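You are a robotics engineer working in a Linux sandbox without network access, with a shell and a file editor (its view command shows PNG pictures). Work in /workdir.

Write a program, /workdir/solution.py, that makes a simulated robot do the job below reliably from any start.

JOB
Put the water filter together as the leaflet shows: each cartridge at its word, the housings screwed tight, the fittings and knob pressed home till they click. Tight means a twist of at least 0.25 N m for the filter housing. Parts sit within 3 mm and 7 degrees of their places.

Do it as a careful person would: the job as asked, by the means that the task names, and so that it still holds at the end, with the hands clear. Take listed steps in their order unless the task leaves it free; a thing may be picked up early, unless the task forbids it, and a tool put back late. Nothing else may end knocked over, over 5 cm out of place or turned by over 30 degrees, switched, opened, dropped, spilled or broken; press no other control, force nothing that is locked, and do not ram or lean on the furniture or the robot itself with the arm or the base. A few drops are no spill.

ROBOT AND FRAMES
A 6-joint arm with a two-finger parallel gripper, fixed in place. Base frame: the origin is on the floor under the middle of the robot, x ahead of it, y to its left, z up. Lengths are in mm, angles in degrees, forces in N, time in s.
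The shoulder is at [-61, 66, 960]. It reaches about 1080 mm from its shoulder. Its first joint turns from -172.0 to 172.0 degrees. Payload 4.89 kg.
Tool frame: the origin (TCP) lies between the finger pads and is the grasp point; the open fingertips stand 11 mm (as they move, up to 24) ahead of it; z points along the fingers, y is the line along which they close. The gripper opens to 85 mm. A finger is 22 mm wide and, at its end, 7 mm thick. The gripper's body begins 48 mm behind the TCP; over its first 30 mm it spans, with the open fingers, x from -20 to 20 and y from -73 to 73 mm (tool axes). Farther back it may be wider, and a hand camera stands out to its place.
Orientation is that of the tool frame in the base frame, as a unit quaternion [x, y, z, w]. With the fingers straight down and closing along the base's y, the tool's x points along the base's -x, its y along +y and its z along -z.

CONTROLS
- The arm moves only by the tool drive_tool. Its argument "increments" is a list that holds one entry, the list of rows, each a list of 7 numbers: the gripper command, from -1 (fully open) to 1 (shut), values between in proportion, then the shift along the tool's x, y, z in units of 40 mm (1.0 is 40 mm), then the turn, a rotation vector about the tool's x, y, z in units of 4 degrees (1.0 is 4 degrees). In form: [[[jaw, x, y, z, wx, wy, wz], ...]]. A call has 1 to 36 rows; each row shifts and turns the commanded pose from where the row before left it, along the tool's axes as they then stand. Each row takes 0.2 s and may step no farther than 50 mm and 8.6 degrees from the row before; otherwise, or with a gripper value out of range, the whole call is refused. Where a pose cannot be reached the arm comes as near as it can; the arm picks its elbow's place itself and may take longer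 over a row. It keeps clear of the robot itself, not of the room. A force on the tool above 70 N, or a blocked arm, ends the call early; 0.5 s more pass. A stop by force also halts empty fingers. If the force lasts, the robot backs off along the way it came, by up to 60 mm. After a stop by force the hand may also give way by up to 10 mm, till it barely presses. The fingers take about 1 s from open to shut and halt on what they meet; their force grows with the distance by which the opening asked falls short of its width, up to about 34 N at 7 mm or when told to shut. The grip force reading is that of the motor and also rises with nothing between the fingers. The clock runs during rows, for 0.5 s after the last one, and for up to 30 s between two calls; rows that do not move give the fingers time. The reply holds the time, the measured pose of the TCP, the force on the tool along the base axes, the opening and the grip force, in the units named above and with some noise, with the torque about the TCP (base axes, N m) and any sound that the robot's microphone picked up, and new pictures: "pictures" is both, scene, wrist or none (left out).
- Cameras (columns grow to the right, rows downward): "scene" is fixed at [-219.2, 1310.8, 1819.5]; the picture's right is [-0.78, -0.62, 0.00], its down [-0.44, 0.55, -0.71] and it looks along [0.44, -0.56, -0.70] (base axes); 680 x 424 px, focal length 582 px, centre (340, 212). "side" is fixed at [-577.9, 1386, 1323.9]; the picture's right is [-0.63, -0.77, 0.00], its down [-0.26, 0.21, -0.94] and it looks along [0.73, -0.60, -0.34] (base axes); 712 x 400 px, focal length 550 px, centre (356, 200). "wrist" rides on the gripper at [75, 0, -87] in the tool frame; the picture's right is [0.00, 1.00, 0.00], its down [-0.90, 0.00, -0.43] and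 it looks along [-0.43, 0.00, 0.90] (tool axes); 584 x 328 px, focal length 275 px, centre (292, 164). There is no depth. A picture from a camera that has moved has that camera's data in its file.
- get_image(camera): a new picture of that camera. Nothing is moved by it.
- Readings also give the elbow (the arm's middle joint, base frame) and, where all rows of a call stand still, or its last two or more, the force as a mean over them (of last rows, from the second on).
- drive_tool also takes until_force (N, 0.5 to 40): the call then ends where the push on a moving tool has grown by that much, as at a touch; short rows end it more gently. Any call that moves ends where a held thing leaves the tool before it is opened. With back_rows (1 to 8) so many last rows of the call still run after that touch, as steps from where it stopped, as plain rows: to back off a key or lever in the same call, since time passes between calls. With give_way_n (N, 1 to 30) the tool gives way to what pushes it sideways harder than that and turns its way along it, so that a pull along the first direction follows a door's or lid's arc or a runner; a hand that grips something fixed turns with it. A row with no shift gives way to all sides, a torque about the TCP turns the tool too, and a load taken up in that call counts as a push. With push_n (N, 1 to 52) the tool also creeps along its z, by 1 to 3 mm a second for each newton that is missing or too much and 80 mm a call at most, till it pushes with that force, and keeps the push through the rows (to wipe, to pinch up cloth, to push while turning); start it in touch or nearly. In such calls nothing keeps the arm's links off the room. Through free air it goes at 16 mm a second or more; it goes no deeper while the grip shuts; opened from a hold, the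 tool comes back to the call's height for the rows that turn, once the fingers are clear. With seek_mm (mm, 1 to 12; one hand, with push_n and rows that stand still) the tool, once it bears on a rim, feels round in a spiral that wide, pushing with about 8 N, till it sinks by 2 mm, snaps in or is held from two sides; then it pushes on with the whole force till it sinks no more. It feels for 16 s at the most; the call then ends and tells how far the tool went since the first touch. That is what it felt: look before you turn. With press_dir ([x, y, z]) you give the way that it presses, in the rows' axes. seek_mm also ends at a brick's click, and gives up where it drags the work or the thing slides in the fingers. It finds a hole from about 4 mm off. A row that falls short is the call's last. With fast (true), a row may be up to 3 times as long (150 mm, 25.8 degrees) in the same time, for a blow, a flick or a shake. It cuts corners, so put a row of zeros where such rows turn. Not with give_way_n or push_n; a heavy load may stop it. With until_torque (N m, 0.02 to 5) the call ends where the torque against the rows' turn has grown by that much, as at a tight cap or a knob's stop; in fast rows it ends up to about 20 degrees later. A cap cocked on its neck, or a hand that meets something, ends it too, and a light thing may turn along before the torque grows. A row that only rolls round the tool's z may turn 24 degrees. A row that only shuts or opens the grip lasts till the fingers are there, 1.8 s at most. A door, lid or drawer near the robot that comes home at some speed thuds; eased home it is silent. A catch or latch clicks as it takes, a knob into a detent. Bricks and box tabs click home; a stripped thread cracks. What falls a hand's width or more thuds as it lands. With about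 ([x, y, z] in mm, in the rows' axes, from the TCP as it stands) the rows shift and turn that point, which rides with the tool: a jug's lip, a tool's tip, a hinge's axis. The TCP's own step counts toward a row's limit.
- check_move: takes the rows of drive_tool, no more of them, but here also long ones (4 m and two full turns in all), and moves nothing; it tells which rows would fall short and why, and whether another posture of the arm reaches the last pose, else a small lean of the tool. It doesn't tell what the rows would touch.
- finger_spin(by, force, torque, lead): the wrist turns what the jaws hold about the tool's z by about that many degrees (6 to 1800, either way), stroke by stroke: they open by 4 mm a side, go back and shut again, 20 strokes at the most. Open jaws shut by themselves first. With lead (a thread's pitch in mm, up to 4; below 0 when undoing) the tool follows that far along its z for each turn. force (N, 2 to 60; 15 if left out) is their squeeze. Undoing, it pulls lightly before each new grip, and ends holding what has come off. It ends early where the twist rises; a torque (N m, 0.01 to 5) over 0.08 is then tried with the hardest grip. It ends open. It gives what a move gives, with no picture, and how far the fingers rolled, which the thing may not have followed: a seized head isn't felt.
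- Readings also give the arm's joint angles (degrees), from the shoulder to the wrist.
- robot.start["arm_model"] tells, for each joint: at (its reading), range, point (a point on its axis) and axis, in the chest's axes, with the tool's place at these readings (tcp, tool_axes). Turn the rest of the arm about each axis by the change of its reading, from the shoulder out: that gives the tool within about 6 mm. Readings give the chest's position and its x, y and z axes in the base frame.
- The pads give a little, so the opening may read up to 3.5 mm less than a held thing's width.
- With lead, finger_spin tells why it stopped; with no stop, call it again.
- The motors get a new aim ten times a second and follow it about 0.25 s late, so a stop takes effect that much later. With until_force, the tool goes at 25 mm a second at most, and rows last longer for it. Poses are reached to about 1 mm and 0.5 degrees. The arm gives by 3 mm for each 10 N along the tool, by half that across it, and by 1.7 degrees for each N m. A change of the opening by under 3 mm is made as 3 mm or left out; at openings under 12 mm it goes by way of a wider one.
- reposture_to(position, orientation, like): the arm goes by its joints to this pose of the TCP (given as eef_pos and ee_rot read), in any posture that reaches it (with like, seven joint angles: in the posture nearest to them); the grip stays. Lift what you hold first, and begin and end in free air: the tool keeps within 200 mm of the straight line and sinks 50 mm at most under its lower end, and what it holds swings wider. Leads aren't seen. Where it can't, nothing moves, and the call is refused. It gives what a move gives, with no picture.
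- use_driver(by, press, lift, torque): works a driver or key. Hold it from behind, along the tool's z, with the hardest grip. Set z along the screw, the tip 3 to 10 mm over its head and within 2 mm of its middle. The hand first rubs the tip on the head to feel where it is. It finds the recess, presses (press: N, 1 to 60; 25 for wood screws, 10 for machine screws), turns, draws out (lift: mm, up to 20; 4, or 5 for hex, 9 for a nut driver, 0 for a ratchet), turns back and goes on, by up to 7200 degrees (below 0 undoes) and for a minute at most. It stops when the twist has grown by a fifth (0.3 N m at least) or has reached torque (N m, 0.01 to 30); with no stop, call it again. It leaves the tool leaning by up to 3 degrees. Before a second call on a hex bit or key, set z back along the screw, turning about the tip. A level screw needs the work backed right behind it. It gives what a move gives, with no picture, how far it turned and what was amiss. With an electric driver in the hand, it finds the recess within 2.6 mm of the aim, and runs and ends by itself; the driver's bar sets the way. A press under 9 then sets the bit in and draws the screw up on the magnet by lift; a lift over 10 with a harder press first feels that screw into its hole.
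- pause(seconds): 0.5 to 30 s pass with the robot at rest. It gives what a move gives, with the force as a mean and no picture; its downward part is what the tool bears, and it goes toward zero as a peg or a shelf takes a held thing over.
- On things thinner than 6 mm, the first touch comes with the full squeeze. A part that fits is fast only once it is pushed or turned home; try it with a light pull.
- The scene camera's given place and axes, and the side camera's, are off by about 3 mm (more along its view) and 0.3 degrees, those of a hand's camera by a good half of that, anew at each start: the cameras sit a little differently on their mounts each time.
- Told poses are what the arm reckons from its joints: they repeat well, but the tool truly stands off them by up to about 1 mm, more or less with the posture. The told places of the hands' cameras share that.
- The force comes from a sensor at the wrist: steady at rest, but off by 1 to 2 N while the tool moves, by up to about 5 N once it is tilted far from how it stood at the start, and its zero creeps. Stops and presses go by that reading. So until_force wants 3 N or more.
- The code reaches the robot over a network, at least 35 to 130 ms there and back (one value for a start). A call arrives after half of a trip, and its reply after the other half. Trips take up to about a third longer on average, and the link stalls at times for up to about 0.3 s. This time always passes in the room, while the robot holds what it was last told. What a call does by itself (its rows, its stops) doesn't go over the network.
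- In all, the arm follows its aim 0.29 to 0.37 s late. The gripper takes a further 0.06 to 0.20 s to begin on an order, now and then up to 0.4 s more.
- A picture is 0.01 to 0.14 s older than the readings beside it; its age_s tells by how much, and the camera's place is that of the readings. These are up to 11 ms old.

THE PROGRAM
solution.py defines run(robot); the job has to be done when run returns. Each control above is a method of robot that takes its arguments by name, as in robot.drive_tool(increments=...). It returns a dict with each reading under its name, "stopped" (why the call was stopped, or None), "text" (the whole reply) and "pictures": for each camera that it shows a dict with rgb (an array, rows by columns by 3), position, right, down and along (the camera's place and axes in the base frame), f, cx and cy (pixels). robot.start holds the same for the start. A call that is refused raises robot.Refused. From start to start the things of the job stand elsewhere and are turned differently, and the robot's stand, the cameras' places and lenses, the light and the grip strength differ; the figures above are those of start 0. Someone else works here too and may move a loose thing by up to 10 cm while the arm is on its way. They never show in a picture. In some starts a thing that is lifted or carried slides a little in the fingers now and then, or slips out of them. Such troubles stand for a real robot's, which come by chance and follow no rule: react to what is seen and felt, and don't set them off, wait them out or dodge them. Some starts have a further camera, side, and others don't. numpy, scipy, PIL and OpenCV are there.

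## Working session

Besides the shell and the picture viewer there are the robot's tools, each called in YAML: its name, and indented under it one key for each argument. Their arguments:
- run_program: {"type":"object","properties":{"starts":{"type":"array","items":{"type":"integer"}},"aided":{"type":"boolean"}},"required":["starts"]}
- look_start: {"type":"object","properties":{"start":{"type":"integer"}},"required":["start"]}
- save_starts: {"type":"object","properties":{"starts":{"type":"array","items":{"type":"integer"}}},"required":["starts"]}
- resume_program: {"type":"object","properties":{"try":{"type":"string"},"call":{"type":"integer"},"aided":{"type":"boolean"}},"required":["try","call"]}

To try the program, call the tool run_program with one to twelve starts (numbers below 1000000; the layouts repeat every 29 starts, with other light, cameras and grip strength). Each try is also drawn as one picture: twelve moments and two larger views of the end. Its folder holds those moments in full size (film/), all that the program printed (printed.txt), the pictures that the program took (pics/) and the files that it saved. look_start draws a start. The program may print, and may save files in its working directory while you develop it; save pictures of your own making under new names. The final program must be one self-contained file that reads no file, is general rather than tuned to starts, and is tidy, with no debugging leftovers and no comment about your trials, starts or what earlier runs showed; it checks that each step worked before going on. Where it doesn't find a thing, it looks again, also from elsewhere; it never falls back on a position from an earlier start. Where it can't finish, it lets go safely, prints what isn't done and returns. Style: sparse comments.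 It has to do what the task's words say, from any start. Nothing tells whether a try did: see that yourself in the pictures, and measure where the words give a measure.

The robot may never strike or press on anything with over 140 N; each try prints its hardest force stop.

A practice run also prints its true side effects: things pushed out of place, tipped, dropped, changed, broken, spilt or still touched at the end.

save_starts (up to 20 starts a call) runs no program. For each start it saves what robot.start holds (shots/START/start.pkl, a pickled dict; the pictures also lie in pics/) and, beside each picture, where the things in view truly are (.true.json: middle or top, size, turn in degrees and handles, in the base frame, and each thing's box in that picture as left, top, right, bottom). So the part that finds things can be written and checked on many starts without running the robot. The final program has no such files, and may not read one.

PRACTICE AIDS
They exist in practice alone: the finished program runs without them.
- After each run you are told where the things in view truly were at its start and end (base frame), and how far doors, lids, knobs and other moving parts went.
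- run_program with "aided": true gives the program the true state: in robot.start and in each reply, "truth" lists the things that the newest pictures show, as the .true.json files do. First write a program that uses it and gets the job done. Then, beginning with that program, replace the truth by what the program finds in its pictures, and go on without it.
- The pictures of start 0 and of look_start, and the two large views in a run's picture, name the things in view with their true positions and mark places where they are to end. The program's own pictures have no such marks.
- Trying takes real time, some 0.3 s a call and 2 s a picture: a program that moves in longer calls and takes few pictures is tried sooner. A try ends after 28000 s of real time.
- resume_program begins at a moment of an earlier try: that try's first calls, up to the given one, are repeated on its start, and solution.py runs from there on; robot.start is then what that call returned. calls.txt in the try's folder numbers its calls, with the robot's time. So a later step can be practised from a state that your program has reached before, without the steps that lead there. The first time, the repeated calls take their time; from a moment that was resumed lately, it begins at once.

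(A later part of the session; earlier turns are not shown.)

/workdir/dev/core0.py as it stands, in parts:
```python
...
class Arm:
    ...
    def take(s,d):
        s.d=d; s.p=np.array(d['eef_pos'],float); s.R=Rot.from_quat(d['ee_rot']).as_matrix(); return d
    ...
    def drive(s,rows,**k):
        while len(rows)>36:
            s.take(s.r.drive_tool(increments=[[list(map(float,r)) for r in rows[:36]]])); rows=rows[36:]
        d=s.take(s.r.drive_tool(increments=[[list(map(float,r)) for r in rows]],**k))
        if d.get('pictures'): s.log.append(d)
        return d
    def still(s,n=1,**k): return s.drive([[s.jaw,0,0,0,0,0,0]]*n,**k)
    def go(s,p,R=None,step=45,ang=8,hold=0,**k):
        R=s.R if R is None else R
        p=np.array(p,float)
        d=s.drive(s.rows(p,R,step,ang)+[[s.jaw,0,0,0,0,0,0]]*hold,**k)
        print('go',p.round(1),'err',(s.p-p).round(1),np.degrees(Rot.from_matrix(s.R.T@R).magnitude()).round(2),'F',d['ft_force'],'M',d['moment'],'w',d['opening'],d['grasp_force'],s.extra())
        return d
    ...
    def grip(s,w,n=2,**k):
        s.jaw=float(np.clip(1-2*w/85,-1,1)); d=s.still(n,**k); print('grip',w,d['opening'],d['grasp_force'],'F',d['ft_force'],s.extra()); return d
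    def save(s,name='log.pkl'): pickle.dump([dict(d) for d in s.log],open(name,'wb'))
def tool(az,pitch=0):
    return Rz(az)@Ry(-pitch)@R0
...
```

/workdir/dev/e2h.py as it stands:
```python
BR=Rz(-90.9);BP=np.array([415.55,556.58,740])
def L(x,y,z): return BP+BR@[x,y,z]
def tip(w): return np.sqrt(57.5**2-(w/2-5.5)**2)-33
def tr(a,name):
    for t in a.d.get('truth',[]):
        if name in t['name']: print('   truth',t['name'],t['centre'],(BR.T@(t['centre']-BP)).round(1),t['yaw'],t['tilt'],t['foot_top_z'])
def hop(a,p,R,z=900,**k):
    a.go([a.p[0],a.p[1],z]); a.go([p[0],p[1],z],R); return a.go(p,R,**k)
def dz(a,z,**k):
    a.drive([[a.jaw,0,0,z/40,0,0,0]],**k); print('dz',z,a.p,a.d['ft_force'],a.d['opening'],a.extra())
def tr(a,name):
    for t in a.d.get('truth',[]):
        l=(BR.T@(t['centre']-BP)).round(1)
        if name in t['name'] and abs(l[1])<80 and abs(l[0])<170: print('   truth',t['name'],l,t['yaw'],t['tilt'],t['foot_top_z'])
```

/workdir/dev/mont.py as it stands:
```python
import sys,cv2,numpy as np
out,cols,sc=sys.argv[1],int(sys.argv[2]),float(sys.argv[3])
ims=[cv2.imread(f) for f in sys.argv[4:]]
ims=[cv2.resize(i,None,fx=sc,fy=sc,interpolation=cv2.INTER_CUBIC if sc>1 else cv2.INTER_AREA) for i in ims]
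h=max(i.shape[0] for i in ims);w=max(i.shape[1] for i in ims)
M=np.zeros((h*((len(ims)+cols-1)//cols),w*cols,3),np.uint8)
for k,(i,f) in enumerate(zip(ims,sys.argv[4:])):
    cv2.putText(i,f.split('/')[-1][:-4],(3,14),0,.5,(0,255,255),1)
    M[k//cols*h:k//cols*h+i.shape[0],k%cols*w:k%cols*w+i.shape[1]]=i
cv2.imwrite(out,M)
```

View /workdir/runs/010_start0/film.png

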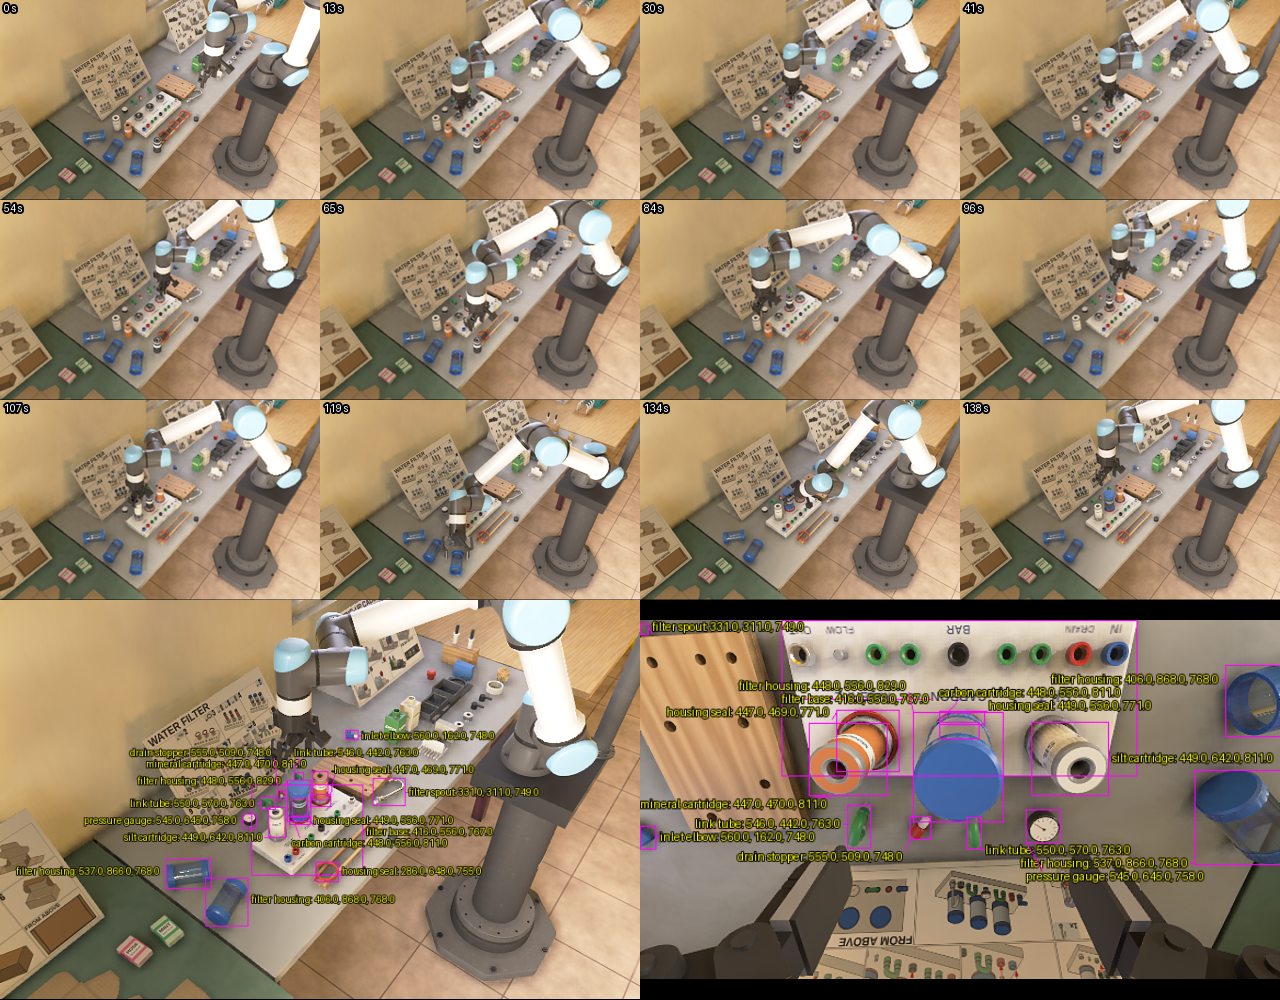

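```bash
cd /workdir && rm -f dev/m1.png; python3 dev/mont.py dev/m1.png 2 1.2 runs/010_start0/pics/{103_scene,103_wrist,109_scene,109_wrist}.png; grep -a '^(array' runs/010_start0/printed.txt; python3 -c "
import pickle
for d in pickle.load(open('runs/010_start0/log.pkl','rb')):
    print(d['t'],d['eef_pos'],d['joint angles'],d['elbow'])
    if 'blocked' in d['text']: print(d['text'][:1500])
st=pickle.load(open('shots/0/start.pkl','rb'));print(st['arm_model'])
"
```

```text
(array([  54.25734321,  -17.38591537,   42.1868841 , -114.9973152 ]), np.float64(663.0332438336006))
(array([ 55.90334703, -28.70133716, -36.27804666, -47.22137468]), np.float64(506.92854241780077))
80.3 [447.2, 556.6, 912.3] [43.8, 30.2, 0.0, 86.0, 116.0, 90.1, 44.7] [209.0, 153.1, 1326.8]
96.1 [446.1, 470.1, 911.3] [38.0, 21.7, 0.0, 99.2, 120.9, 90.3, 38.8] [180.2, 102.0, 1355.0]
111.8 [449.1, 642.6, 912.0] [48.5, 39.5, 0.0, 70.5, 110.0, 90.0, 49.4] [233.9, 207.1, 1288.0]
119.3 [296.0, 827.7, 775.1] [53.9, 59.4, 0.0, 71.5, 147.0, 47.8, 113.5] [270.2, 299.9, 1176.0]
t: 119.3
eef_pos: [296.0, 827.7, 775.1]
ee_rot: [0.416, 0.827, 0.169, -0.34]
ft_force: [-0.7, -2.8, 0.7]
moment: [0.23, -0.03, -0.21]
opening: 85.1
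grasp_force: 0.0
joint angles: [53.9, 59.4, 0.0, 71.5, 147.0, 47.8, 113.5]
elbow: [270.2, 299.9, 1176.0]
joints allow a turn about the tool's z of: [60.0, -280.0]
the forearm leant on something, up to 24 N
chest position: [-0.0, -0.3, 959.8]
chest axes: [[1.0, 0.0, 0.0001], [0.0, 1.0, 0.0002], [-0.0001, -0.0002, 1.0]]
stops so far: 1
stopped in row 2: the arm was blocked (forearm on something outside); the commanded pose is now the measured one
123.1 [296.5, 827.3, 975.1] [53.9, 44.4, 0.0, 67.1, 127.6, 47.9, 113.5] [229.8, 243.9, 1264.0]
127.7 [446.7, 556.4, 939.7] [56.0, 29.5, 0.0, 103.5, 161.8, 126.3, 47.3] [170.9, 177.0, 1330.0]
130.4 [448.0, 556.4, 889.9] [55.9, 34.5, 0.0, 104.8, 168.1, 126.2, 47.2] [189.2, 203.2, 1310.1]
133.5 [447.9, 556.3, 860.8] [55.9, 37.7, 0.0, 105.2, 171.7, 126.2, 47.2] [200.1, 218.9, 1296.0]
135.1 [447.9, 556.3, 860.8] [55.9, 37.7, 0.0, 105.2, 171.7, 126.2, 47.2] [200.1, 218.9, 1296.0]
136.2 [398.5, 556.4, 910.7] [60.1, 30.2, 0.0, 107.5, 163.7, 128.2, 51.8] [160.0, 188.8, 1327.0]
138.1 [448.1, 557.4, 970.0] [43.8, 27.3, 0.0, 81.3, 108.4, 90.0, 44.9] [196.0, 140.0, 1338.2]
{'at': [61.64, -0.39, 0.0, 102.61, 102.21, 90.0, 61.65], 'range': [[-170.0, 170.0], [-95.0, 112.0], [0.0, 0.0], [2.0, 164.0], [-66.0, 273.0], [-170.0, 170.0], [-175.0, 175.0]], 'point': [[60.0, 0.0, 0.0], [-61.4, 65.5, 0.0], [-61.4, 65.5, 0.0], [52.5, 0.8, 425.0], [234.4, 337.9, 342.0], [122.7, 398.3, 342.0], [170.2, 486.2, 242.0]], 'axis': [[0.0, 0.0, 1.0], [-0.88, 0.475, 0.0], [0.0, 0.0, 0.0], [-0.88, 0.475, 0.0], [0.88, -0.475, 0.0], [-0.475, -0.88, 0.0001], [0.0, -0.0001, -1.0]], 'slides': [False, False, False, False, False, False, False], 'tcp': [170.2, 486.2, 100.0], 'tool_axes': [[-1.0, 0.0002, 0.0], [0.0002, 1.0, -0.0001], [0.0, -0.0001, -1.0]]}
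```

View /workdir/dev/m1.png

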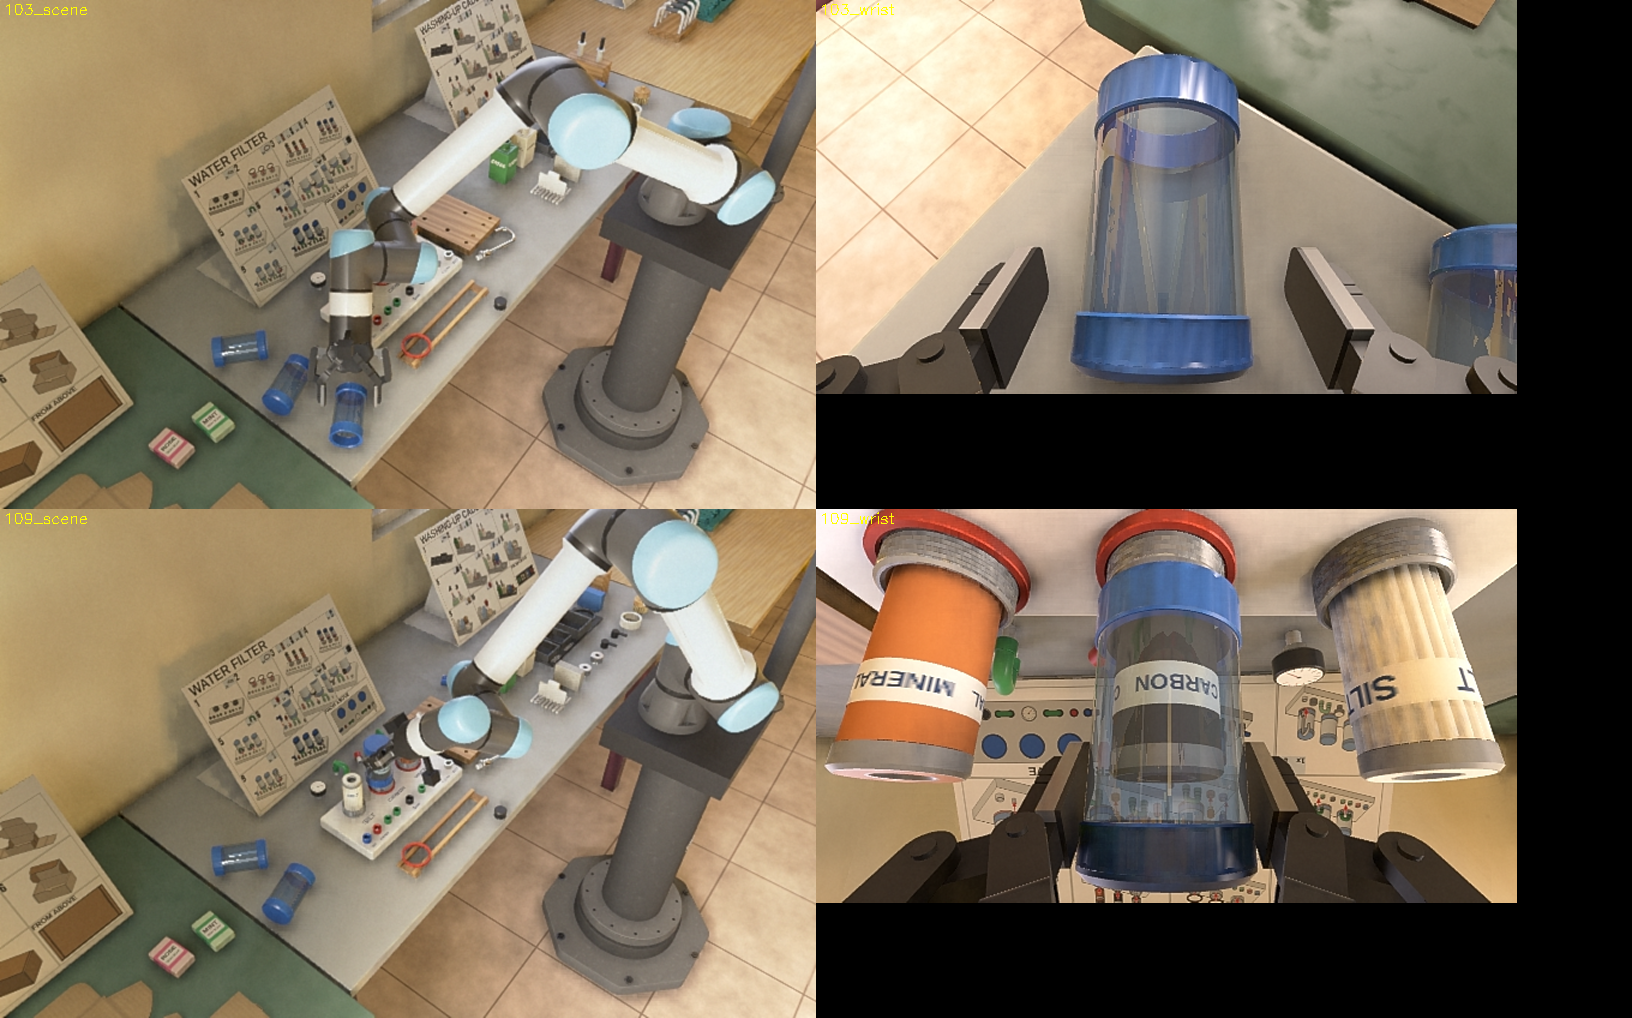

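```bash
cd /workdir && cat > dev/e6.py <<'E'
import time
def sp(a,**k):
    t=a.d['t'];t0=time.time();a.take(a.r.finger_spin(**k));print('spin',k,round(a.d['t']-t,1),round(time.time()-t0),a.p,a.d['ee_rot'],a.d['joint angles'],a.d['opening']);print('\n'.join(l for l in a.d['text'].split('\n')[7:] if not l.startswith(('truth','chest','elbow'))));print(list(a.d));tr(a,'filter housing')
def run(robot):
    a=Arm(robot);R=tool(-.9);t0=time.time();a.jaw=-1
    a.grip(75,1)
    a.go(L(0,32,118+tip(57)),R,pictures='wrist')
    sp(a,by=360,force=15,torque=.35,lead=3)
    a.jaw=1-2*a.d['opening']/85;a.still(pictures='both');tr(a,'filter housing')
    sp(a,by=900,force=15,torque=.35,lead=3)
    a.jaw=1-2*a.d['opening']/85;a.still(pictures='both');tr(a,'filter housing')
    a.save()
E
cat dev/core0.py dev/e2h.py dev/e6.py > solution.py
```

```text
(no output)
```

resume_program:
  try: "010_start0"
  call: 92
  aided: true

```text
start 0: the program ran to its end; ended at 235 s after 6 calls; force stops 0; side effects: none; picture: runs/011_start0/film.png
truly, at the start (base frame, mm): filter base middle [416.0, 556.0, 767.0], turned -91.0 degrees; housing seal middle [283.0, 648.0, 755.0], turned -90.0 degrees; silt cartridge middle [501.0, 748.0, 783.0], turned -12.0 degrees; housing seal middle [283.0, 560.0, 755.0], turned -90.0 degrees; carbon cartridge middle [259.0, 729.0, 783.0], turned 12.0 degrees; housing seal middle [283.0, 472.0, 755.0], turned -90.0 degrees; mineral cartridge middle [425.0, 746.0, 783.0], turned -101.0 degrees; link tube middle [550.0, 570.0, 763.0], turned 7.0 degrees; link tube middle [546.0, 442.0, 763.0], turned -20.0 degrees; filter housing middle [280.0, 848.0, 768.0], turned 126.0 degrees; filter housing middle [406.0, 868.0,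 768.0], turned -74.0 degrees; filter housing middle [537.0, 866.0, 768.0], turned 50.0 degrees; inlet elbow middle [560.0, 162.0, 748.0], turned 125.0 degrees; drain stopper middle [555.0, 509.0, 748.0], turned 143.0 degrees; pressure gauge middle [545.0, 645.0, 758.0], turned 11.0 degrees; filter spout middle [331.0, 311.0, 749.0], turned -128.0 degrees
truly, at the end (base frame, mm): filter base middle [417.0, 556.0, 767.0], turned -91.0 degrees; housing seal middle [286.0, 648.0, 755.0], turned -105.0 degrees; silt cartridge middle [450.0, 642.0, 811.0], turned -11.0 degrees; housing seal middle [450.0, 556.0, 771.0], turned -90.0 degrees; carbon cartridge middle [449.0, 556.0, 811.0], turned 13.0 degrees; housing seal middle [448.0, 469.0, 771.0], turned -89.0 degrees; mineral cartridge middle [448.0, 470.0, 811.0], turned -101.0 degrees; link tube middle [550.0, 570.0, 763.0], turned 7.0 degrees; link tube middle [546.0, 442.0, 763.0], turned -20.0 degrees; filter housing middle [449.0, 556.0, 823.0], turned 166.0 degrees; filter housing middle [406.0, 868.0, 768.0], turned -74.0 degrees; filter housing middle [537.0, 866.0, 768.0], turned 50.0 degrees; inlet elbow middle [560.0, 162.0, 748.0], turned 125.0 degrees; drain stopper middle [555.0, 509.0, 748.0], turned 143.0 degrees; pressure gauge middle [545.0, 645.0, 758.0], turned 11.0 degrees; filter spout middle [331.0, 311.0, 749.0], turned -128.0 degrees
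grip 75 75.2 0.0 F [-0.3, -0.1, 0.0] ['stops so far: 1']
go [447.5 556.1 877.7] err [-0.2 -0.9  0.1] 0.55 F [0.1, -0.4, 0.0] M [0.06, 0.02, 0.02] w 75.2 0.0 ['stops so far: 1']
spin {'by': 360, 'force': 15, 'torque': 0.35, 'lead': 3} 29.2 59 [448.1 556.1 877.2] [0.006, 1.0, -0.008, 0.003] [44.0, 32.6, 0.0, 87.8, 120.1, 90.9, 44.7] 70.7
grasp_force: 0.0
joint angles: [44.0, 32.6, 0.0, 87.8, 120.1, 90.9, 44.7]
stops so far: 1
fingers rolled: 360.0
strokes: 4
['stopped', 'text', 't', 'eef_pos', 'ee_rot', 'ft_force', 'mean force', 'moment', 'opening', 'grasp_force', 'joint angles', 'elbow', 'chest position', 'chest axes', 'stops so far', 'fingers rolled', 'strokes', 'truth', 'pictures']
   truth filter housing [ 0.1 32.5 87. ] -179.0 0 [778.0, 876.0]
   truth filter housing [ 0.1 32.5 87. ] -179.0 0 [778.0, 876.0]
spin {'by': 900, 'force': 15, 'torque': 0.35, 'lead': 3} 63.0 202 [447.4 554.2 873.1] [-0.354, 0.935, -0.008, -0.001] [43.9, 32.6, 0.0, 88.4, 120.6, 90.8, 2.5] 71.0
grasp_force: 0.0
joint angles: [43.9, 32.6, 0.0, 88.4, 120.6, 90.8, 2.5]
stops so far: 1
fingers rolled: 725.0
strokes: 7
stopped: the twist at the wrist rose to the torque asked for
['stopped', 'text', 't', 'eef_pos', 'ee_rot', 'ft_force', 'mean force', 'moment', 'opening', 'grasp_force', 'joint angles', 'elbow', 'chest position', 'chest axes', 'stops so far', 'fingers rolled', 'strokes', 'truth', 'pictures']
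   truth filter housing [ 0.1 33.5 83. ] 166.0 0 [774.0, 872.0]
   truth filter housing [ 0.1 33.5 83. ] 166.0 0 [774.0, 872.0]
```

```bash
cd /workdir && cut -c1-600 runs/011_start0/printed.txt
```

```text
grip 75 75.2 0.0 F [-0.3, -0.1, 0.0] ['stops so far: 1']
go [447.5 556.1 877.7] err [-0.2 -0.9  0.1] 0.55 F [0.1, -0.4, 0.0] M [0.06, 0.02, 0.02] w 75.2 0.0 ['stops so far: 1']
spin {'by': 360, 'force': 15, 'torque': 0.35, 'lead': 3} 29.2 59 [448.1 556.1 877.2] [0.006, 1.0, -0.008, 0.003] [44.0, 32.6, 0.0, 87.8, 120.1, 90.9, 44.7] 70.7
grasp_force: 0.0
joint angles: [44.0, 32.6, 0.0, 87.8, 120.1, 90.9, 44.7]
stops so far: 1
fingers rolled: 360.0
strokes: 4
['stopped', 'text', 't', 'eef_pos', 'ee_rot', 'ft_force', 'mean force', 'moment', 'opening', 'grasp_force', 'joint angles', 'elbow', 'chest position', 'chest axes', 'stops so far', 'fingers rolled', 'strokes', 'truth', 'pictures']
   truth filter housing [ 0.1 32.5 87. ] -179.0 0 [778.0, 876.0]
   truth filter housing [ 0.1 32.5 87. ] -179.0 0 [778.0, 876.0]
spin {'by': 900, 'force': 15, 'torque': 0.35, 'lead': 3} 63.0 202 [447.4 554.2 873.1] [-0.354, 0.935, -0.008, -0.001] [43.9, 32.6, 0.0, 88.4, 120.6, 90.8, 2.5] 71.0
grasp_force: 0.0
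joint angles: [43.9, 32.6, 0.0, 88.4, 120.6, 90.8, 2.5]
stops so far: 1
fingers rolled: 725.0
strokes: 7
stopped: the twist at the wrist rose to the torque asked for
['stopped', 'text', 't', 'eef_pos', 'ee_rot', 'ft_force', 'mean force', 'moment', 'opening', 'grasp_force', 'joint angles', 'elbow', 'chest position', 'chest axes', 'stops so far', 'fingers rolled', 'strokes', 'truth', 'pictures']
   truth filter housing [ 0.1 33.5 83. ] 166.0 0 [774.0, 872.0]
   truth filter housing [ 0.1 33.5 83. ] 166.0 0 [774.0, 872.0]
```

```bash
cd /workdir && cat > dev/e7.py <<'E'
import time
def run(robot):
    t0=time.time();print('begin',t0%10000,os.cpu_count(),os.getpid(),os.uname())
    a=Arm(robot)
    for i in range(3):
        t=time.time();a.still(10);print('still',a.d['t'],time.time()-t)
    t=time.time();a.still(1,pictures='wrist');print('pic',a.d['t'],time.time()-t)
    t=time.time();a.still(1,pictures='scene');print('pic',a.d['t'],time.time()-t)
    t=time.time();robot.get_image(camera='wrist');print('img',time.time()-t)
    t=time.time();a.drive([[-1,0,0,-.1,0,0,0]]*10);print('move',a.d['t'],time.time()-t)
    t=time.time();x=0
    while time.time()-t<3: x+=1
    a.still(1);print('after compute',a.d['t'],time.time()-t,x)
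    print('end',time.time()%10000)
E
cat dev/core0.py dev/e7.py > solution.py; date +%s | tail -c 5
```

```text
7951
```

run_program:
  starts: [0,1,2,3,4,5,6,7]

```text
start 0: the program ran to its end; ended at 16 s after 8 calls; force stops 0; side effects: none; picture: runs/012_start0/film.png
truly, at the start (base frame, mm): filter base middle [416.0, 556.0, 767.0], turned -91.0 degrees; housing seal middle [283.0, 648.0, 755.0], turned -90.0 degrees; silt cartridge middle [501.0, 748.0, 783.0], turned -12.0 degrees; housing seal middle [283.0, 560.0, 755.0], turned -90.0 degrees; carbon cartridge middle [259.0, 729.0, 783.0], turned 12.0 degrees; housing seal middle [283.0, 472.0, 755.0], turned -90.0 degrees; mineral cartridge middle [425.0, 746.0, 783.0], turned -101.0 degrees; link tube middle [550.0, 570.0, 763.0], turned 7.0 degrees; link tube middle [546.0, 442.0, 763.0], turned -20.0 degrees; filter housing middle [280.0, 848.0, 768.0], turned 126.0 degrees; filter housing middle [406.0, 868.0, 768.0], turned -74.0 degrees; filter housing middle [537.0, 866.0, 768.0], turned 50.0 degrees; inlet elbow middle [560.0, 162.0, 748.0], turned 125.0 degrees; drain stopper middle [555.0, 509.0, 748.0], turned 143.0 degrees; pressure gauge middle [545.0, 645.0, 758.0], turned 11.0 degrees; filter spout middle [331.0, 311.0, 749.0], turned -128.0 degrees
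truly, at the end (base frame, mm): filter base middle [416.0, 556.0, 767.0], turned -91.0 degrees; housing seal middle [283.0, 648.0, 755.0], turned -90.0 degrees; silt cartridge middle [501.0, 748.0, 783.0], turned -12.0 degrees; housing seal middle [283.0, 560.0, 755.0], turned -90.0 degrees; carbon cartridge middle [259.0, 729.0, 783.0], turned 12.0 degrees; housing seal middle [283.0, 472.0, 755.0], turned -90.0 degrees; mineral cartridge middle [425.0, 746.0, 783.0], turned -101.0 degrees; link tube middle [550.0, 570.0, 763.0], turned 7.0 degrees; link tube middle [546.0, 442.0, 763.0], turned -20.0 degrees; filter housing middle [280.0, 848.0, 768.0], turned 126.0 degrees; filter housing middle [406.0, 868.0, 768.0], turned -74.0 degrees; filter housing middle [537.0, 866.0, 768.0], turned 50.0 degrees; inlet elbow middle [560.0, 162.0, 748.0], turned 125.0 degrees; drain stopper middle [555.0, 509.0, 748.0], turned 143.0 degrees; pressure gauge middle [545.0, 645.0, 758.0], turned 11.0 degrees; filter spout middle [331.0, 311.0, 749.0], turned -128.0 degrees
begin 7997.545526027679 2 2261 posix.uname_result(sysname='Linux', nodename='vm', release='7.3.0-fc-v793', version='#1 SMP PREEMPT_DYNAMIC Tue Jan  1 00:00:00 UTC 1980', machine='x86_64')
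still 2.7 2.4802844524383545
still 5.4 2.429321527481079
still 8.1 3.4700663089752197
pic 9.0 2.079744815826416
pic 9.9 2.2582058906555176
img 1.0454912185668945
move 12.7 2.971891164779663
after compute 15.8 6.54603385925293 15604251
end 8020.827095985413

start 1: the program ran to its end; ended at 16 s after 8 calls; force stops 0; side effects: none; picture: runs/012_start1/film.png
truly, at the start (base frame, mm): filter base middle [478.0, -464.0, 767.0], turned -178.0 degrees; housing seal middle [507.0, -328.0, 755.0], turned 177.0 degrees; silt cartridge middle [555.0, -626.0, 783.0], turned -133.0 degrees; housing seal middle [419.0, -324.0, 755.0], turned 177.0 degrees; carbon cartridge middle [663.0, -307.0, 783.0], turned 41.0 degrees; housing seal middle [332.0, -319.0, 755.0], turned 177.0 degrees; mineral cartridge middle [665.0, -480.0, 783.0], turned -180.0 degrees; link tube middle [76.0, -426.0, 763.0], turned 72.0 degrees; link tube middle [169.0, -293.0, 763.0], turned -159.0 degrees; filter housing middle [774.0, -331.0, 789.0], turned 175.0 degrees; filter housing middle [751.0, -436.0, 768.0], turned 177.0 degrees; filter housing middle [702.0, -604.0, 768.0], turned 0.0 degrees; inlet elbow middle [142.0, -359.0, 748.0], turned 82.0 degrees; drain stopper middle [360.0, -586.0, 748.0], turned 60.0 degrees; pressure gauge middle [131.0, -678.0, 758.0], turned -116.0 degrees; filter spout middle [59.0, -621.0, 749.0], turned 56.0 degrees
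truly, at the end (base frame, mm): filter base middle [478.0, -464.0, 767.0], turned -178.0 degrees; housing seal middle [507.0, -328.0, 755.0], turned 177.0 degrees; silt cartridge middle [555.0, -626.0, 783.0], turned -133.0 degrees; housing seal middle [419.0, -324.0, 755.0], turned 177.0 degrees; carbon cartridge middle [663.0, -307.0, 783.0], turned 41.0 degrees; housing seal middle [332.0, -319.0, 755.0], turned 177.0 degrees; mineral cartridge middle [665.0, -480.0, 783.0], turned -180.0 degrees; link tube middle [76.0, -426.0, 763.0], turned 72.0 degrees; link tube middle [169.0, -293.0, 763.0], turned -159.0 degrees; filter housing middle [774.0, -331.0, 789.0], turned 175.0 degrees; filter housing middle [751.0, -436.0, 768.0], turned 177.0 degrees; filter housing middle [702.0, -604.0, 768.0], turned 0.0 degrees; inlet elbow middle [142.0, -359.0, 748.0], turned 82.0 degrees; drain stopper middle [360.0, -586.0, 748.0], turned 60.0 degrees; pressure gauge middle [131.0, -678.0, 758.0], turned -116.0 degrees; filter spout middle [59.0, -621.0, 749.0], turned 56.0 degrees
begin 7996.852167606354 2 2245 posix.uname_result(sysname='Linux', nodename='vm', release='7.3.0-fc-v793', version='#1 SMP PREEMPT_DYNAMIC Tue Jan  1 00:00:00 UTC 1980', machine='x86_64')
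still 2.6 2.7078983783721924
still 5.3 2.2632105350494385
still 7.9 3.5683867931365967
pic 8.8 1.950537919998169
pic 9.6 1.9823994636535645
img 1.147660732269287
move 12.3 3.1480841636657715
after compute 15.6 6.76149582862854 14189391
end 8020.382411956787

start 2: the program ran to its end; ended at 16 s after 8 calls; force stops 0; side effects: none; picture: runs/012_start2/film.png
truly, at the start (base frame, mm): filter base middle [427.0, 560.0, 767.0], turned -90.0 degrees; housing seal middle [264.0, 629.0, 755.0], turned -86.0 degrees; silt cartridge middle [557.0, 642.0, 783.0], turned -57.0 degrees; housing seal middle [270.0, 541.0, 755.0], turned -86.0 degrees; carbon cartridge middle [290.0, 741.0, 783.0], turned -121.0 degrees; housing seal middle [276.0, 453.0, 755.0], turned -86.0 degrees; mineral cartridge middle [494.0, 774.0, 783.0], turned -61.0 degrees; link tube middle [571.0, 488.0, 763.0], turned -27.0 degrees; link tube middle [438.0, 193.0, 763.0], turned 87.0 degrees; filter housing middle [343.0, 859.0, 789.0], turned -110.0 degrees; filter housing middle [472.0, 875.0, 789.0], turned -97.0 degrees; filter housing middle [551.0, 865.0, 768.0], turned 89.0 degrees; inlet elbow middle [573.0, 169.0, 748.0], turned -59.0 degrees; drain stopper middle [331.0, 439.0, 748.0], turned -87.0 degrees; pressure gauge middle [601.0, 288.0, 758.0], turned 43.0 degrees; filter spout middle [301.0, 227.0, 749.0], turned -71.0 degrees
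truly, at the end (base frame, mm): filter base middle [427.0, 560.0, 767.0], turned -90.0 degrees; housing seal middle [264.0, 629.0, 755.0], turned -86.0 degrees; silt cartridge middle [557.0, 642.0, 783.0], turned -57.0 degrees; housing seal middle [270.0, 541.0, 755.0], turned -86.0 degrees; carbon cartridge middle [290.0, 741.0, 783.0], turned -121.0 degrees; housing seal middle [276.0, 453.0, 755.0], turned -86.0 degrees; mineral cartridge middle [494.0, 774.0, 783.0], turned -61.0 degrees; link tube middle [571.0, 488.0, 763.0], turned -27.0 degrees; link tube middle [438.0, 193.0, 763.0], turned 87.0 degrees; filter housing middle [343.0, 859.0, 789.0], turned -110.0 degrees; filter housing middle [472.0, 875.0, 789.0], turned -97.0 degrees; filter housing middle [551.0, 865.0, 768.0], turned 89.0 degrees; inlet elbow middle [573.0, 169.0, 748.0], turned -59.0 degrees; drain stopper middle [331.0, 439.0, 748.0], turned -87.0 degrees; pressure gauge middle [601.0, 288.0, 758.0], turned 43.0 degrees; filter spout middle [301.0, 227.0, 749.0], turned -71.0 degrees
begin 7997.837203741074 2 2269 posix.uname_result(sysname='Linux', nodename='vm', release='7.3.0-fc-v793', version='#1 SMP PREEMPT_DYNAMIC Tue Jan  1 00:00:00 UTC 1980', machine='x86_64')
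still 2.7 2.39623761177063
still 5.4 2.5716636180877686
still 8.1 3.7847440242767334
pic 9.1 2.118921995162964
pic 10.0 2.242821455001831
img 0.7819082736968994
move 12.8 3.4184722900390625
after compute 15.8 6.5386152267456055 13788451
end 8021.691148042679

start 3: the program ran to its end; ended at 15 s after 8 calls; force stops 0; side effects: none; picture: runs/012_start3/film.png
truly, at the start (base frame, mm): filter base middle [469.0, -458.0, 767.0], turned -179.0 degrees; housing seal middle [565.0, -318.0, 755.0], turned 175.0 degrees; silt cartridge middle [545.0, -589.0, 783.0], turned -106.0 degrees; housing seal middle [478.0, -311.0, 755.0], turned 175.0 degrees; carbon cartridge middle [659.0, -353.0, 783.0], turned -69.0 degrees; housing seal middle [390.0, -304.0, 755.0], turned 175.0 degrees; mineral cartridge middle [669.0, -437.0, 783.0], turned 9.0 degrees; link tube middle [104.0, -305.0, 763.0], turned -150.0 degrees; link tube middle [81.0, -410.0, 763.0], turned 119.0 degrees; filter housing middle [762.0, -355.0, 768.0], turned -170.0 degrees; filter housing middle [775.0, -476.0, 768.0], turned -109.0 degrees; filter housing middle [754.0, -672.0, 768.0], turned 141.0 degrees; inlet elbow middle [218.0, -373.0, 748.0], turned 29.0 degrees; drain stopper middle [427.0, -618.0, 748.0], turned -35.0 degrees; pressure gauge middle [297.0, -335.0, 758.0], turned -38.0 degrees; filter spout middle [84.0, -534.0, 749.0], turned 52.0 degrees
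truly, at the end (base frame, mm): filter base middle [469.0, -458.0, 767.0], turned -179.0 degrees; housing seal middle [565.0, -318.0, 755.0], turned 175.0 degrees; silt cartridge middle [545.0, -589.0, 783.0], turned -106.0 degrees; housing seal middle [478.0, -311.0, 755.0], turned 175.0 degrees; carbon cartridge middle [659.0, -353.0, 783.0], turned -69.0 degrees; housing seal middle [390.0, -304.0, 755.0], turned 175.0 degrees; mineral cartridge middle [669.0, -437.0, 783.0], turned 9.0 degrees; link tube middle [104.0, -305.0, 763.0], turned -150.0 degrees; link tube middle [81.0, -410.0, 763.0], turned 119.0 degrees; filter housing middle [762.0, -355.0, 768.0], turned -170.0 degrees; filter housing middle [775.0, -476.0, 768.0], turned -109.0 degrees; filter housing middle [754.0, -672.0, 768.0], turned 141.0 degrees; inlet elbow middle [218.0, -373.0, 748.0], turned 29.0 degrees; drain stopper middle [427.0, -618.0, 748.0], turned -35.0 degrees; pressure gauge middle [297.0, -335.0, 758.0], turned -38.0 degrees; filter spout middle [84.0, -534.0, 749.0], turned 52.0 degrees
begin 8047.98451590538 2 2325 posix.uname_result(sysname='Linux', nodename='vm', release='7.3.0-fc-v793', version='#1 SMP PREEMPT_DYNAMIC Tue Jan  1 00:00:00 UTC 1980', machine='x86_64')
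still 2.7 3.49283766746521
still 5.4 3.1715054512023926
still 8.2 4.34510612487793
pic 9.1 2.199404239654541
pic 10.0 2.453735589981079
img 1.0706169605255127
move 12.8 3.5926694869995117
after compute 15.4 6.45843505859375 13833849
end 8074.769390821457

start 4: the program ran to its end; ended at 16 s after 8 calls; force stops 0; side effects: none; picture: runs/012_start4/film.png
truly, at the start (base frame, mm): filter base middle [410.0, 394.0, 767.0], turned -92.0 degrees; housing seal middle [283.0, 498.0, 755.0], turned -90.0 degrees; silt cartridge middle [579.0, 617.0, 783.0], turned -114.0 degrees; housing seal middle [283.0, 410.0, 755.0], turned -90.0 degrees; carbon cartridge middle [293.0, 619.0, 783.0], turned -84.0 degrees; housing seal middle [283.0, 322.0, 755.0], turned -90.0 degrees; mineral cartridge middle [426.0, 600.0, 783.0], turned -54.0 degrees; link tube middle [590.0, 139.0, 763.0], turned 92.0 degrees; link tube middle [545.0, 391.0, 763.0], turned 173.0 degrees; filter housing middle [330.0, 705.0, 768.0], turned -91.0 degrees; filter housing middle [410.0, 723.0, 789.0], turned -103.0 degrees; filter housing middle [527.0, 743.0, 768.0], turned 68.0 degrees; inlet elbow middle [215.0, 328.0, 748.0], turned -2.0 degrees; drain stopper middle [357.0, 53.0, 748.0], turned 66.0 degrees; pressure gauge middle [572.0, 501.0, 758.0], turned 106.0 degrees; filter spout middle [550.0, 261.0, 749.0], turned 98.0 degrees
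truly, at the end (base frame, mm): filter base middle [410.0, 394.0, 767.0], turned -92.0 degrees; housing seal middle [283.0, 498.0, 755.0], turned -90.0 degrees; silt cartridge middle [579.0, 617.0, 783.0], turned -114.0 degrees; housing seal middle [283.0, 410.0, 755.0], turned -90.0 degrees; carbon cartridge middle [293.0, 619.0, 783.0], turned -84.0 degrees; housing seal middle [283.0, 322.0, 755.0], turned -90.0 degrees; mineral cartridge middle [426.0, 600.0, 783.0], turned -54.0 degrees; link tube middle [590.0, 139.0, 763.0], turned 92.0 degrees; link tube middle [545.0, 391.0, 763.0], turned 173.0 degrees; filter housing middle [330.0, 705.0, 768.0], turned -91.0 degrees; filter housing middle [410.0, 723.0, 789.0], turned -103.0 degrees; filter housing middle [527.0, 743.0, 768.0], turned 68.0 degrees; inlet elbow middle [215.0, 328.0, 748.0], turned -2.0 degrees; drain stopper middle [357.0, 53.0, 748.0], turned 66.0 degrees; pressure gauge middle [572.0, 501.0, 758.0], turned 106.0 degrees; filter spout middle [550.0, 261.0, 749.0], turned 98.0 degrees
begin 8048.405948877335 2 2333 posix.uname_result(sysname='Linux', nodename='vm', release='7.3.0-fc-v793', version='#1 SMP PREEMPT_DYNAMIC Tue Jan  1 00:00:00 UTC 1980', machine='x86_64')
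still 2.7 3.3725366592407227
still 5.5 3.3073959350585938
still 8.2 4.024490118026733
pic 9.2 2.1807913780212402
pic 10.1 2.4527242183685303
img 1.0341486930847168
move 12.9 3.701134204864502
after compute 15.5 6.636564254760742 14077389
end 8075.116198301315

start 5: the program ran to its end; ended at 15 s after 8 calls; force stops 0; side effects: none; picture: runs/012_start5/film.png
truly, at the start (base frame, mm): filter base middle [442.0, -525.0, 767.0], turned 179.0 degrees; housing seal middle [491.0, -374.0, 755.0], turned 176.0 degrees; silt cartridge middle [649.0, -652.0, 783.0], turned 141.0 degrees; housing seal middle [403.0, -368.0, 755.0], turned 176.0 degrees; carbon cartridge middle [626.0, -362.0, 783.0], turned 174.0 degrees; housing seal middle [315.0, -362.0, 755.0], turned 176.0 degrees; mineral cartridge middle [668.0, -544.0, 783.0], turned 29.0 degrees; link tube middle [76.0, -579.0, 763.0], turned 167.0 degrees; link tube middle [169.0, -704.0, 763.0], turned 110.0 degrees; filter housing middle [731.0, -385.0, 768.0], turned 137.0 degrees; filter housing middle [768.0, -548.0, 768.0], turned 123.0 degrees; filter housing middle [755.0, -695.0, 768.0], turned -120.0 degrees; inlet elbow middle [123.0, -548.0, 748.0], turned 5.0 degrees; drain stopper middle [236.0, -694.0, 748.0], turned -166.0 degrees; pressure gauge middle [360.0, -680.0, 758.0], turned -143.0 degrees; filter spout middle [91.0, -473.0, 755.0], turned 10.0 degrees
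truly, at the end (base frame, mm): filter base middle [442.0, -525.0, 767.0], turned 179.0 degrees; housing seal middle [491.0, -374.0, 755.0], turned 176.0 degrees; silt cartridge middle [649.0, -652.0, 783.0], turned 141.0 degrees; housing seal middle [403.0, -368.0, 755.0], turned 176.0 degrees; carbon cartridge middle [626.0, -362.0, 783.0], turned 174.0 degrees; housing seal middle [315.0, -362.0, 755.0], turned 176.0 degrees; mineral cartridge middle [668.0, -544.0, 783.0], turned 29.0 degrees; link tube middle [76.0, -579.0, 763.0], turned 167.0 degrees; link tube middle [169.0, -704.0, 763.0], turned 110.0 degrees; filter housing middle [731.0, -385.0, 768.0], turned 137.0 degrees; filter housing middle [768.0, -548.0, 768.0], turned 123.0 degrees; filter housing middle [755.0, -695.0, 768.0], turned -120.0 degrees; inlet elbow middle [123.0, -548.0, 748.0], turned 5.0 degrees; drain stopper middle [236.0, -694.0, 748.0], turned -166.0 degrees; pressure gauge middle [360.0, -680.0, 758.0], turned -143.0 degrees; filter spout middle [91.0, -473.0, 755.0], turned 10.0 degrees
begin 8047.704916000366 2 2319 posix.uname_result(sysname='Linux', nodename='vm', release='7.3.0-fc-v793', version='#1 SMP PREEMPT_DYNAMIC Tue Jan  1 00:00:00 UTC 1980', machine='x86_64')
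still 2.7 3.588968515396118
still 5.5 3.5763962268829346
still 8.2 4.356006622314453
pic 9.1 2.3045053482055664
pic 10.0 2.414458990097046
img 0.81839919090271
move 12.8 3.3767409324645996
after compute 15.3 6.533255100250244 12904494
end 8074.67419219017

start 6: the program ran to its end; ended at 15 s after 8 calls; force stops 0; side effects: none; picture: runs/012_start6/film.png
truly, at the start (base frame, mm): filter base middle [484.0, -525.0, 767.0], turned 180.0 degrees; housing seal middle [652.0, -394.0, 755.0], turned -178.0 degrees; silt cartridge middle [678.0, -639.0, 783.0], turned 117.0 degrees; housing seal middle [564.0, -397.0, 755.0], turned -178.0 degrees; carbon cartridge middle [680.0, -486.0, 783.0], turned -103.0 degrees; housing seal middle [476.0, -400.0, 755.0], turned -178.0 degrees; mineral cartridge middle [688.0, -565.0, 783.0], turned -2.0 degrees; link tube middle [69.0, -636.0, 763.0], turned 121.0 degrees; link tube middle [107.0, -400.0, 763.0], turned -53.0 degrees; filter housing middle [767.0, -387.0, 768.0], turned 86.0 degrees; filter housing middle [781.0, -516.0, 768.0], turned 40.0 degrees; filter housing middle [781.0, -632.0, 768.0], turned -25.0 degrees; inlet elbow middle [197.0, -385.0, 748.0], turned -55.0 degrees; drain stopper middle [92.0, -528.0, 748.0], turned -128.0 degrees; pressure gauge middle [298.0, -551.0, 758.0], turned -136.0 degrees; filter spout middle [181.0, -660.0, 749.0], turned -36.0 degrees
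truly, at the end (base frame, mm): filter base middle [484.0, -525.0, 767.0], turned 180.0 degrees; housing seal middle [652.0, -394.0, 755.0], turned -178.0 degrees; silt cartridge middle [678.0, -639.0, 783.0], turned 117.0 degrees; housing seal middle [564.0, -397.0, 755.0], turned -178.0 degrees; carbon cartridge middle [680.0, -486.0, 783.0], turned -103.0 degrees; housing seal middle [476.0, -400.0, 755.0], turned -178.0 degrees; mineral cartridge middle [688.0, -565.0, 783.0], turned -2.0 degrees; link tube middle [69.0, -636.0, 763.0], turned 121.0 degrees; link tube middle [107.0, -400.0, 763.0], turned -53.0 degrees; filter housing middle [767.0, -387.0, 768.0], turned 86.0 degrees; filter housing middle [781.0, -516.0, 768.0], turned 40.0 degrees; filter housing middle [781.0, -632.0, 768.0], turned -25.0 degrees; inlet elbow middle [197.0, -385.0, 748.0], turned -55.0 degrees; drain stopper middle [92.0, -528.0, 748.0], turned -128.0 degrees; pressure gauge middle [298.0, -551.0, 758.0], turned -136.0 degrees; filter spout middle [181.0, -660.0, 749.0], turned -36.0 degrees
begin 8048.985954999924 2 2337 posix.uname_result(sysname='Linux', nodename='vm', release='7.3.0-fc-v793', version='#1 SMP PREEMPT_DYNAMIC Tue Jan  1 00:00:00 UTC 1980', machine='x86_64')
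still 2.7 3.3115129470825195
still 5.3 3.2293448448181152
still 8.0 4.089643239974976
pic 8.9 2.1113014221191406
pic 9.8 2.45093035697937
img 0.8921127319335938
move 12.5 2.9386723041534424
after compute 15.0 6.428215503692627 13545466
end 8074.43825173378

start 7: the program ran to its end; ended at 16 s after 8 calls; force stops 0; side effects: none; picture: runs/012_start7/film.png
truly, at the start (base frame, mm): filter base middle [413.0, 492.0, 767.0], turned -88.0 degrees; housing seal middle [265.0, 524.0, 755.0], turned -85.0 degrees; silt cartridge middle [558.0, 609.0, 783.0], turned -2.0 degrees; housing seal middle [272.0, 436.0, 755.0], turned -85.0 degrees; carbon cartridge middle [303.0, 685.0, 783.0], turned -105.0 degrees; housing seal middle [279.0, 349.0, 755.0], turned -85.0 degrees; mineral cartridge middle [432.0, 715.0, 783.0], turned -57.0 degrees; link tube middle [578.0, 290.0, 763.0], turned -147.0 degrees; link tube middle [473.0, 105.0, 763.0], turned 17.0 degrees; filter housing middle [319.0, 799.0, 768.0], turned -20.0 degrees; filter housing middle [432.0, 794.0, 789.0], turned -70.0 degrees; filter housing middle [549.0, 802.0, 789.0], turned -118.0 degrees; inlet elbow middle [279.0, 249.0, 748.0], turned 79.0 degrees; drain stopper middle [565.0, 534.0, 748.0], turned 58.0 degrees; pressure gauge middle [479.0, 298.0, 766.0], turned -90.0 degrees; filter spout middle [540.0, 428.0, 749.0], turned 37.0 degrees
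truly, at the end (base frame, mm): filter base middle [413.0, 492.0, 767.0], turned -88.0 degrees; housing seal middle [265.0, 524.0, 755.0], turned -85.0 degrees; silt cartridge middle [558.0, 609.0, 783.0], turned -2.0 degrees; housing seal middle [272.0, 436.0, 755.0], turned -85.0 degrees; carbon cartridge middle [303.0, 685.0, 783.0], turned -105.0 degrees; housing seal middle [279.0, 349.0, 755.0], turned -85.0 degrees; mineral cartridge middle [432.0, 715.0, 783.0], turned -57.0 degrees; link tube middle [578.0, 290.0, 763.0], turned -147.0 degrees; link tube middle [473.0, 105.0, 763.0], turned 17.0 degrees; filter housing middle [319.0, 799.0, 768.0], turned -20.0 degrees; filter housing middle [432.0, 794.0, 789.0], turned -70.0 degrees; filter housing middle [549.0, 802.0, 789.0], turned -118.0 degrees; inlet elbow middle [279.0, 249.0, 748.0], turned 79.0 degrees; drain stopper middle [565.0, 534.0, 748.0], turned 58.0 degrees; pressure gauge middle [479.0, 298.0, 766.0], turned -90.0 degrees; filter spout middle [540.0, 428.0, 749.0], turned 37.0 degrees
begin 7997.699729919434 2 2266 posix.uname_result(sysname='Linux', nodename='vm', release='7.3.0-fc-v793', version='#1 SMP PREEMPT_DYNAMIC Tue Jan  1 00:00:00 UTC 1980', machine='x86_64')
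still 2.7 2.6115431785583496
still 5.4 2.620847463607788
still 8.2 3.874924898147583
pic 9.1 2.164222002029419
pic 10.1 2.4224987030029297
img 1.0389270782470703
move 13.0 3.3268120288848877
after compute 16.1 6.548887252807617 17516968
end 8022.308927536011
```

```bash
cd /workdir && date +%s | tail -c 5; for d in runs/01[2-9]*; do echo $d; cut -c1-60 $d/printed.txt | tr '\n' ';' | sed 's/\(\.[0-9]\)[0-9]*/\1/g'; echo; done
```

```text
8090
runs/012_start0
begin 7997.5 2 2261 posix.uname_result(sysname='L;still 2.7 2.4;still 5.4 2.4;still 8.1 3.4;pic 9.0 2.0;pic 9.9 2.2;img 1.0;move 12.7 2.9;after compute 15.8 6.5 15604251;end 8020.8;
runs/012_start1
begin 7996.8 2 2245 posix.uname_result(sysname='L;still 2.6 2.7;still 5.3 2.2;still 7.9 3.5;pic 8.8 1.9;pic 9.6 1.9;img 1.1;move 12.3 3.1;after compute 15.6 6.7 14189391;end 8020.3;
runs/012_start2
begin 7997.8 2 2269 posix.uname_result(sysname='L;still 2.7 2.3;still 5.4 2.5;still 8.1 3.7;pic 9.1 2.1;pic 10.0 2.2;img 0.7;move 12.8 3.4;after compute 15.8 6.5 13788451;end 8021.6;
runs/012_start3
begin 8047.9 2 2325 posix.uname_result(sysname='Li;still 2.7 3.4;still 5.4 3.1;still 8.2 4.3;pic 9.1 2.1;pic 10.0 2.4;img 1.0;move 12.8 3.5;after compute 15.4 6.4 13833849;end 8074.7;
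runs/012_start4
begin 8048.4 2 2333 posix.uname_result(sysname='L;still 2.7 3.3;still 5.5 3.3;still 8.2 4.0;pic 9.2 2.1;pic 10.1 2.4;img 1.0;move 12.9 3.7;after compute 15.5 6.6 14077389;end 8075.1;
runs/012_start5
begin 8047.7 2 2319 posix.uname_result(sysname='L;still 2.7 3.5;still 5.5 3.5;still 8.2 4.3;pic 9.1 2.3;pic 10.0 2.4;img 0.8;move 12.8 3.3;after compute 15.3 6.5 12904494;end 8074.6;
runs/012_start6
begin 8048.9 2 2337 posix.uname_result(sysname='L;still 2.7 3.3;still 5.3 3.2;still 8.0 4.0;pic 8.9 2.1;pic 9.8 2.4;img 0.8;move 12.5 2.9;after compute 15.0 6.4 13545466;end 8074.4;
runs/012_start7
begin 7997.6 2 2266 posix.uname_result(sysname='L;still 2.7 2.6;still 5.4 2.6;still 8.2 3.8;pic 9.1 2.1;pic 10.1 2.4;img 1.0;move 13.0 3.3;after compute 16.1 6.5 17516968;end 8022.3;
```

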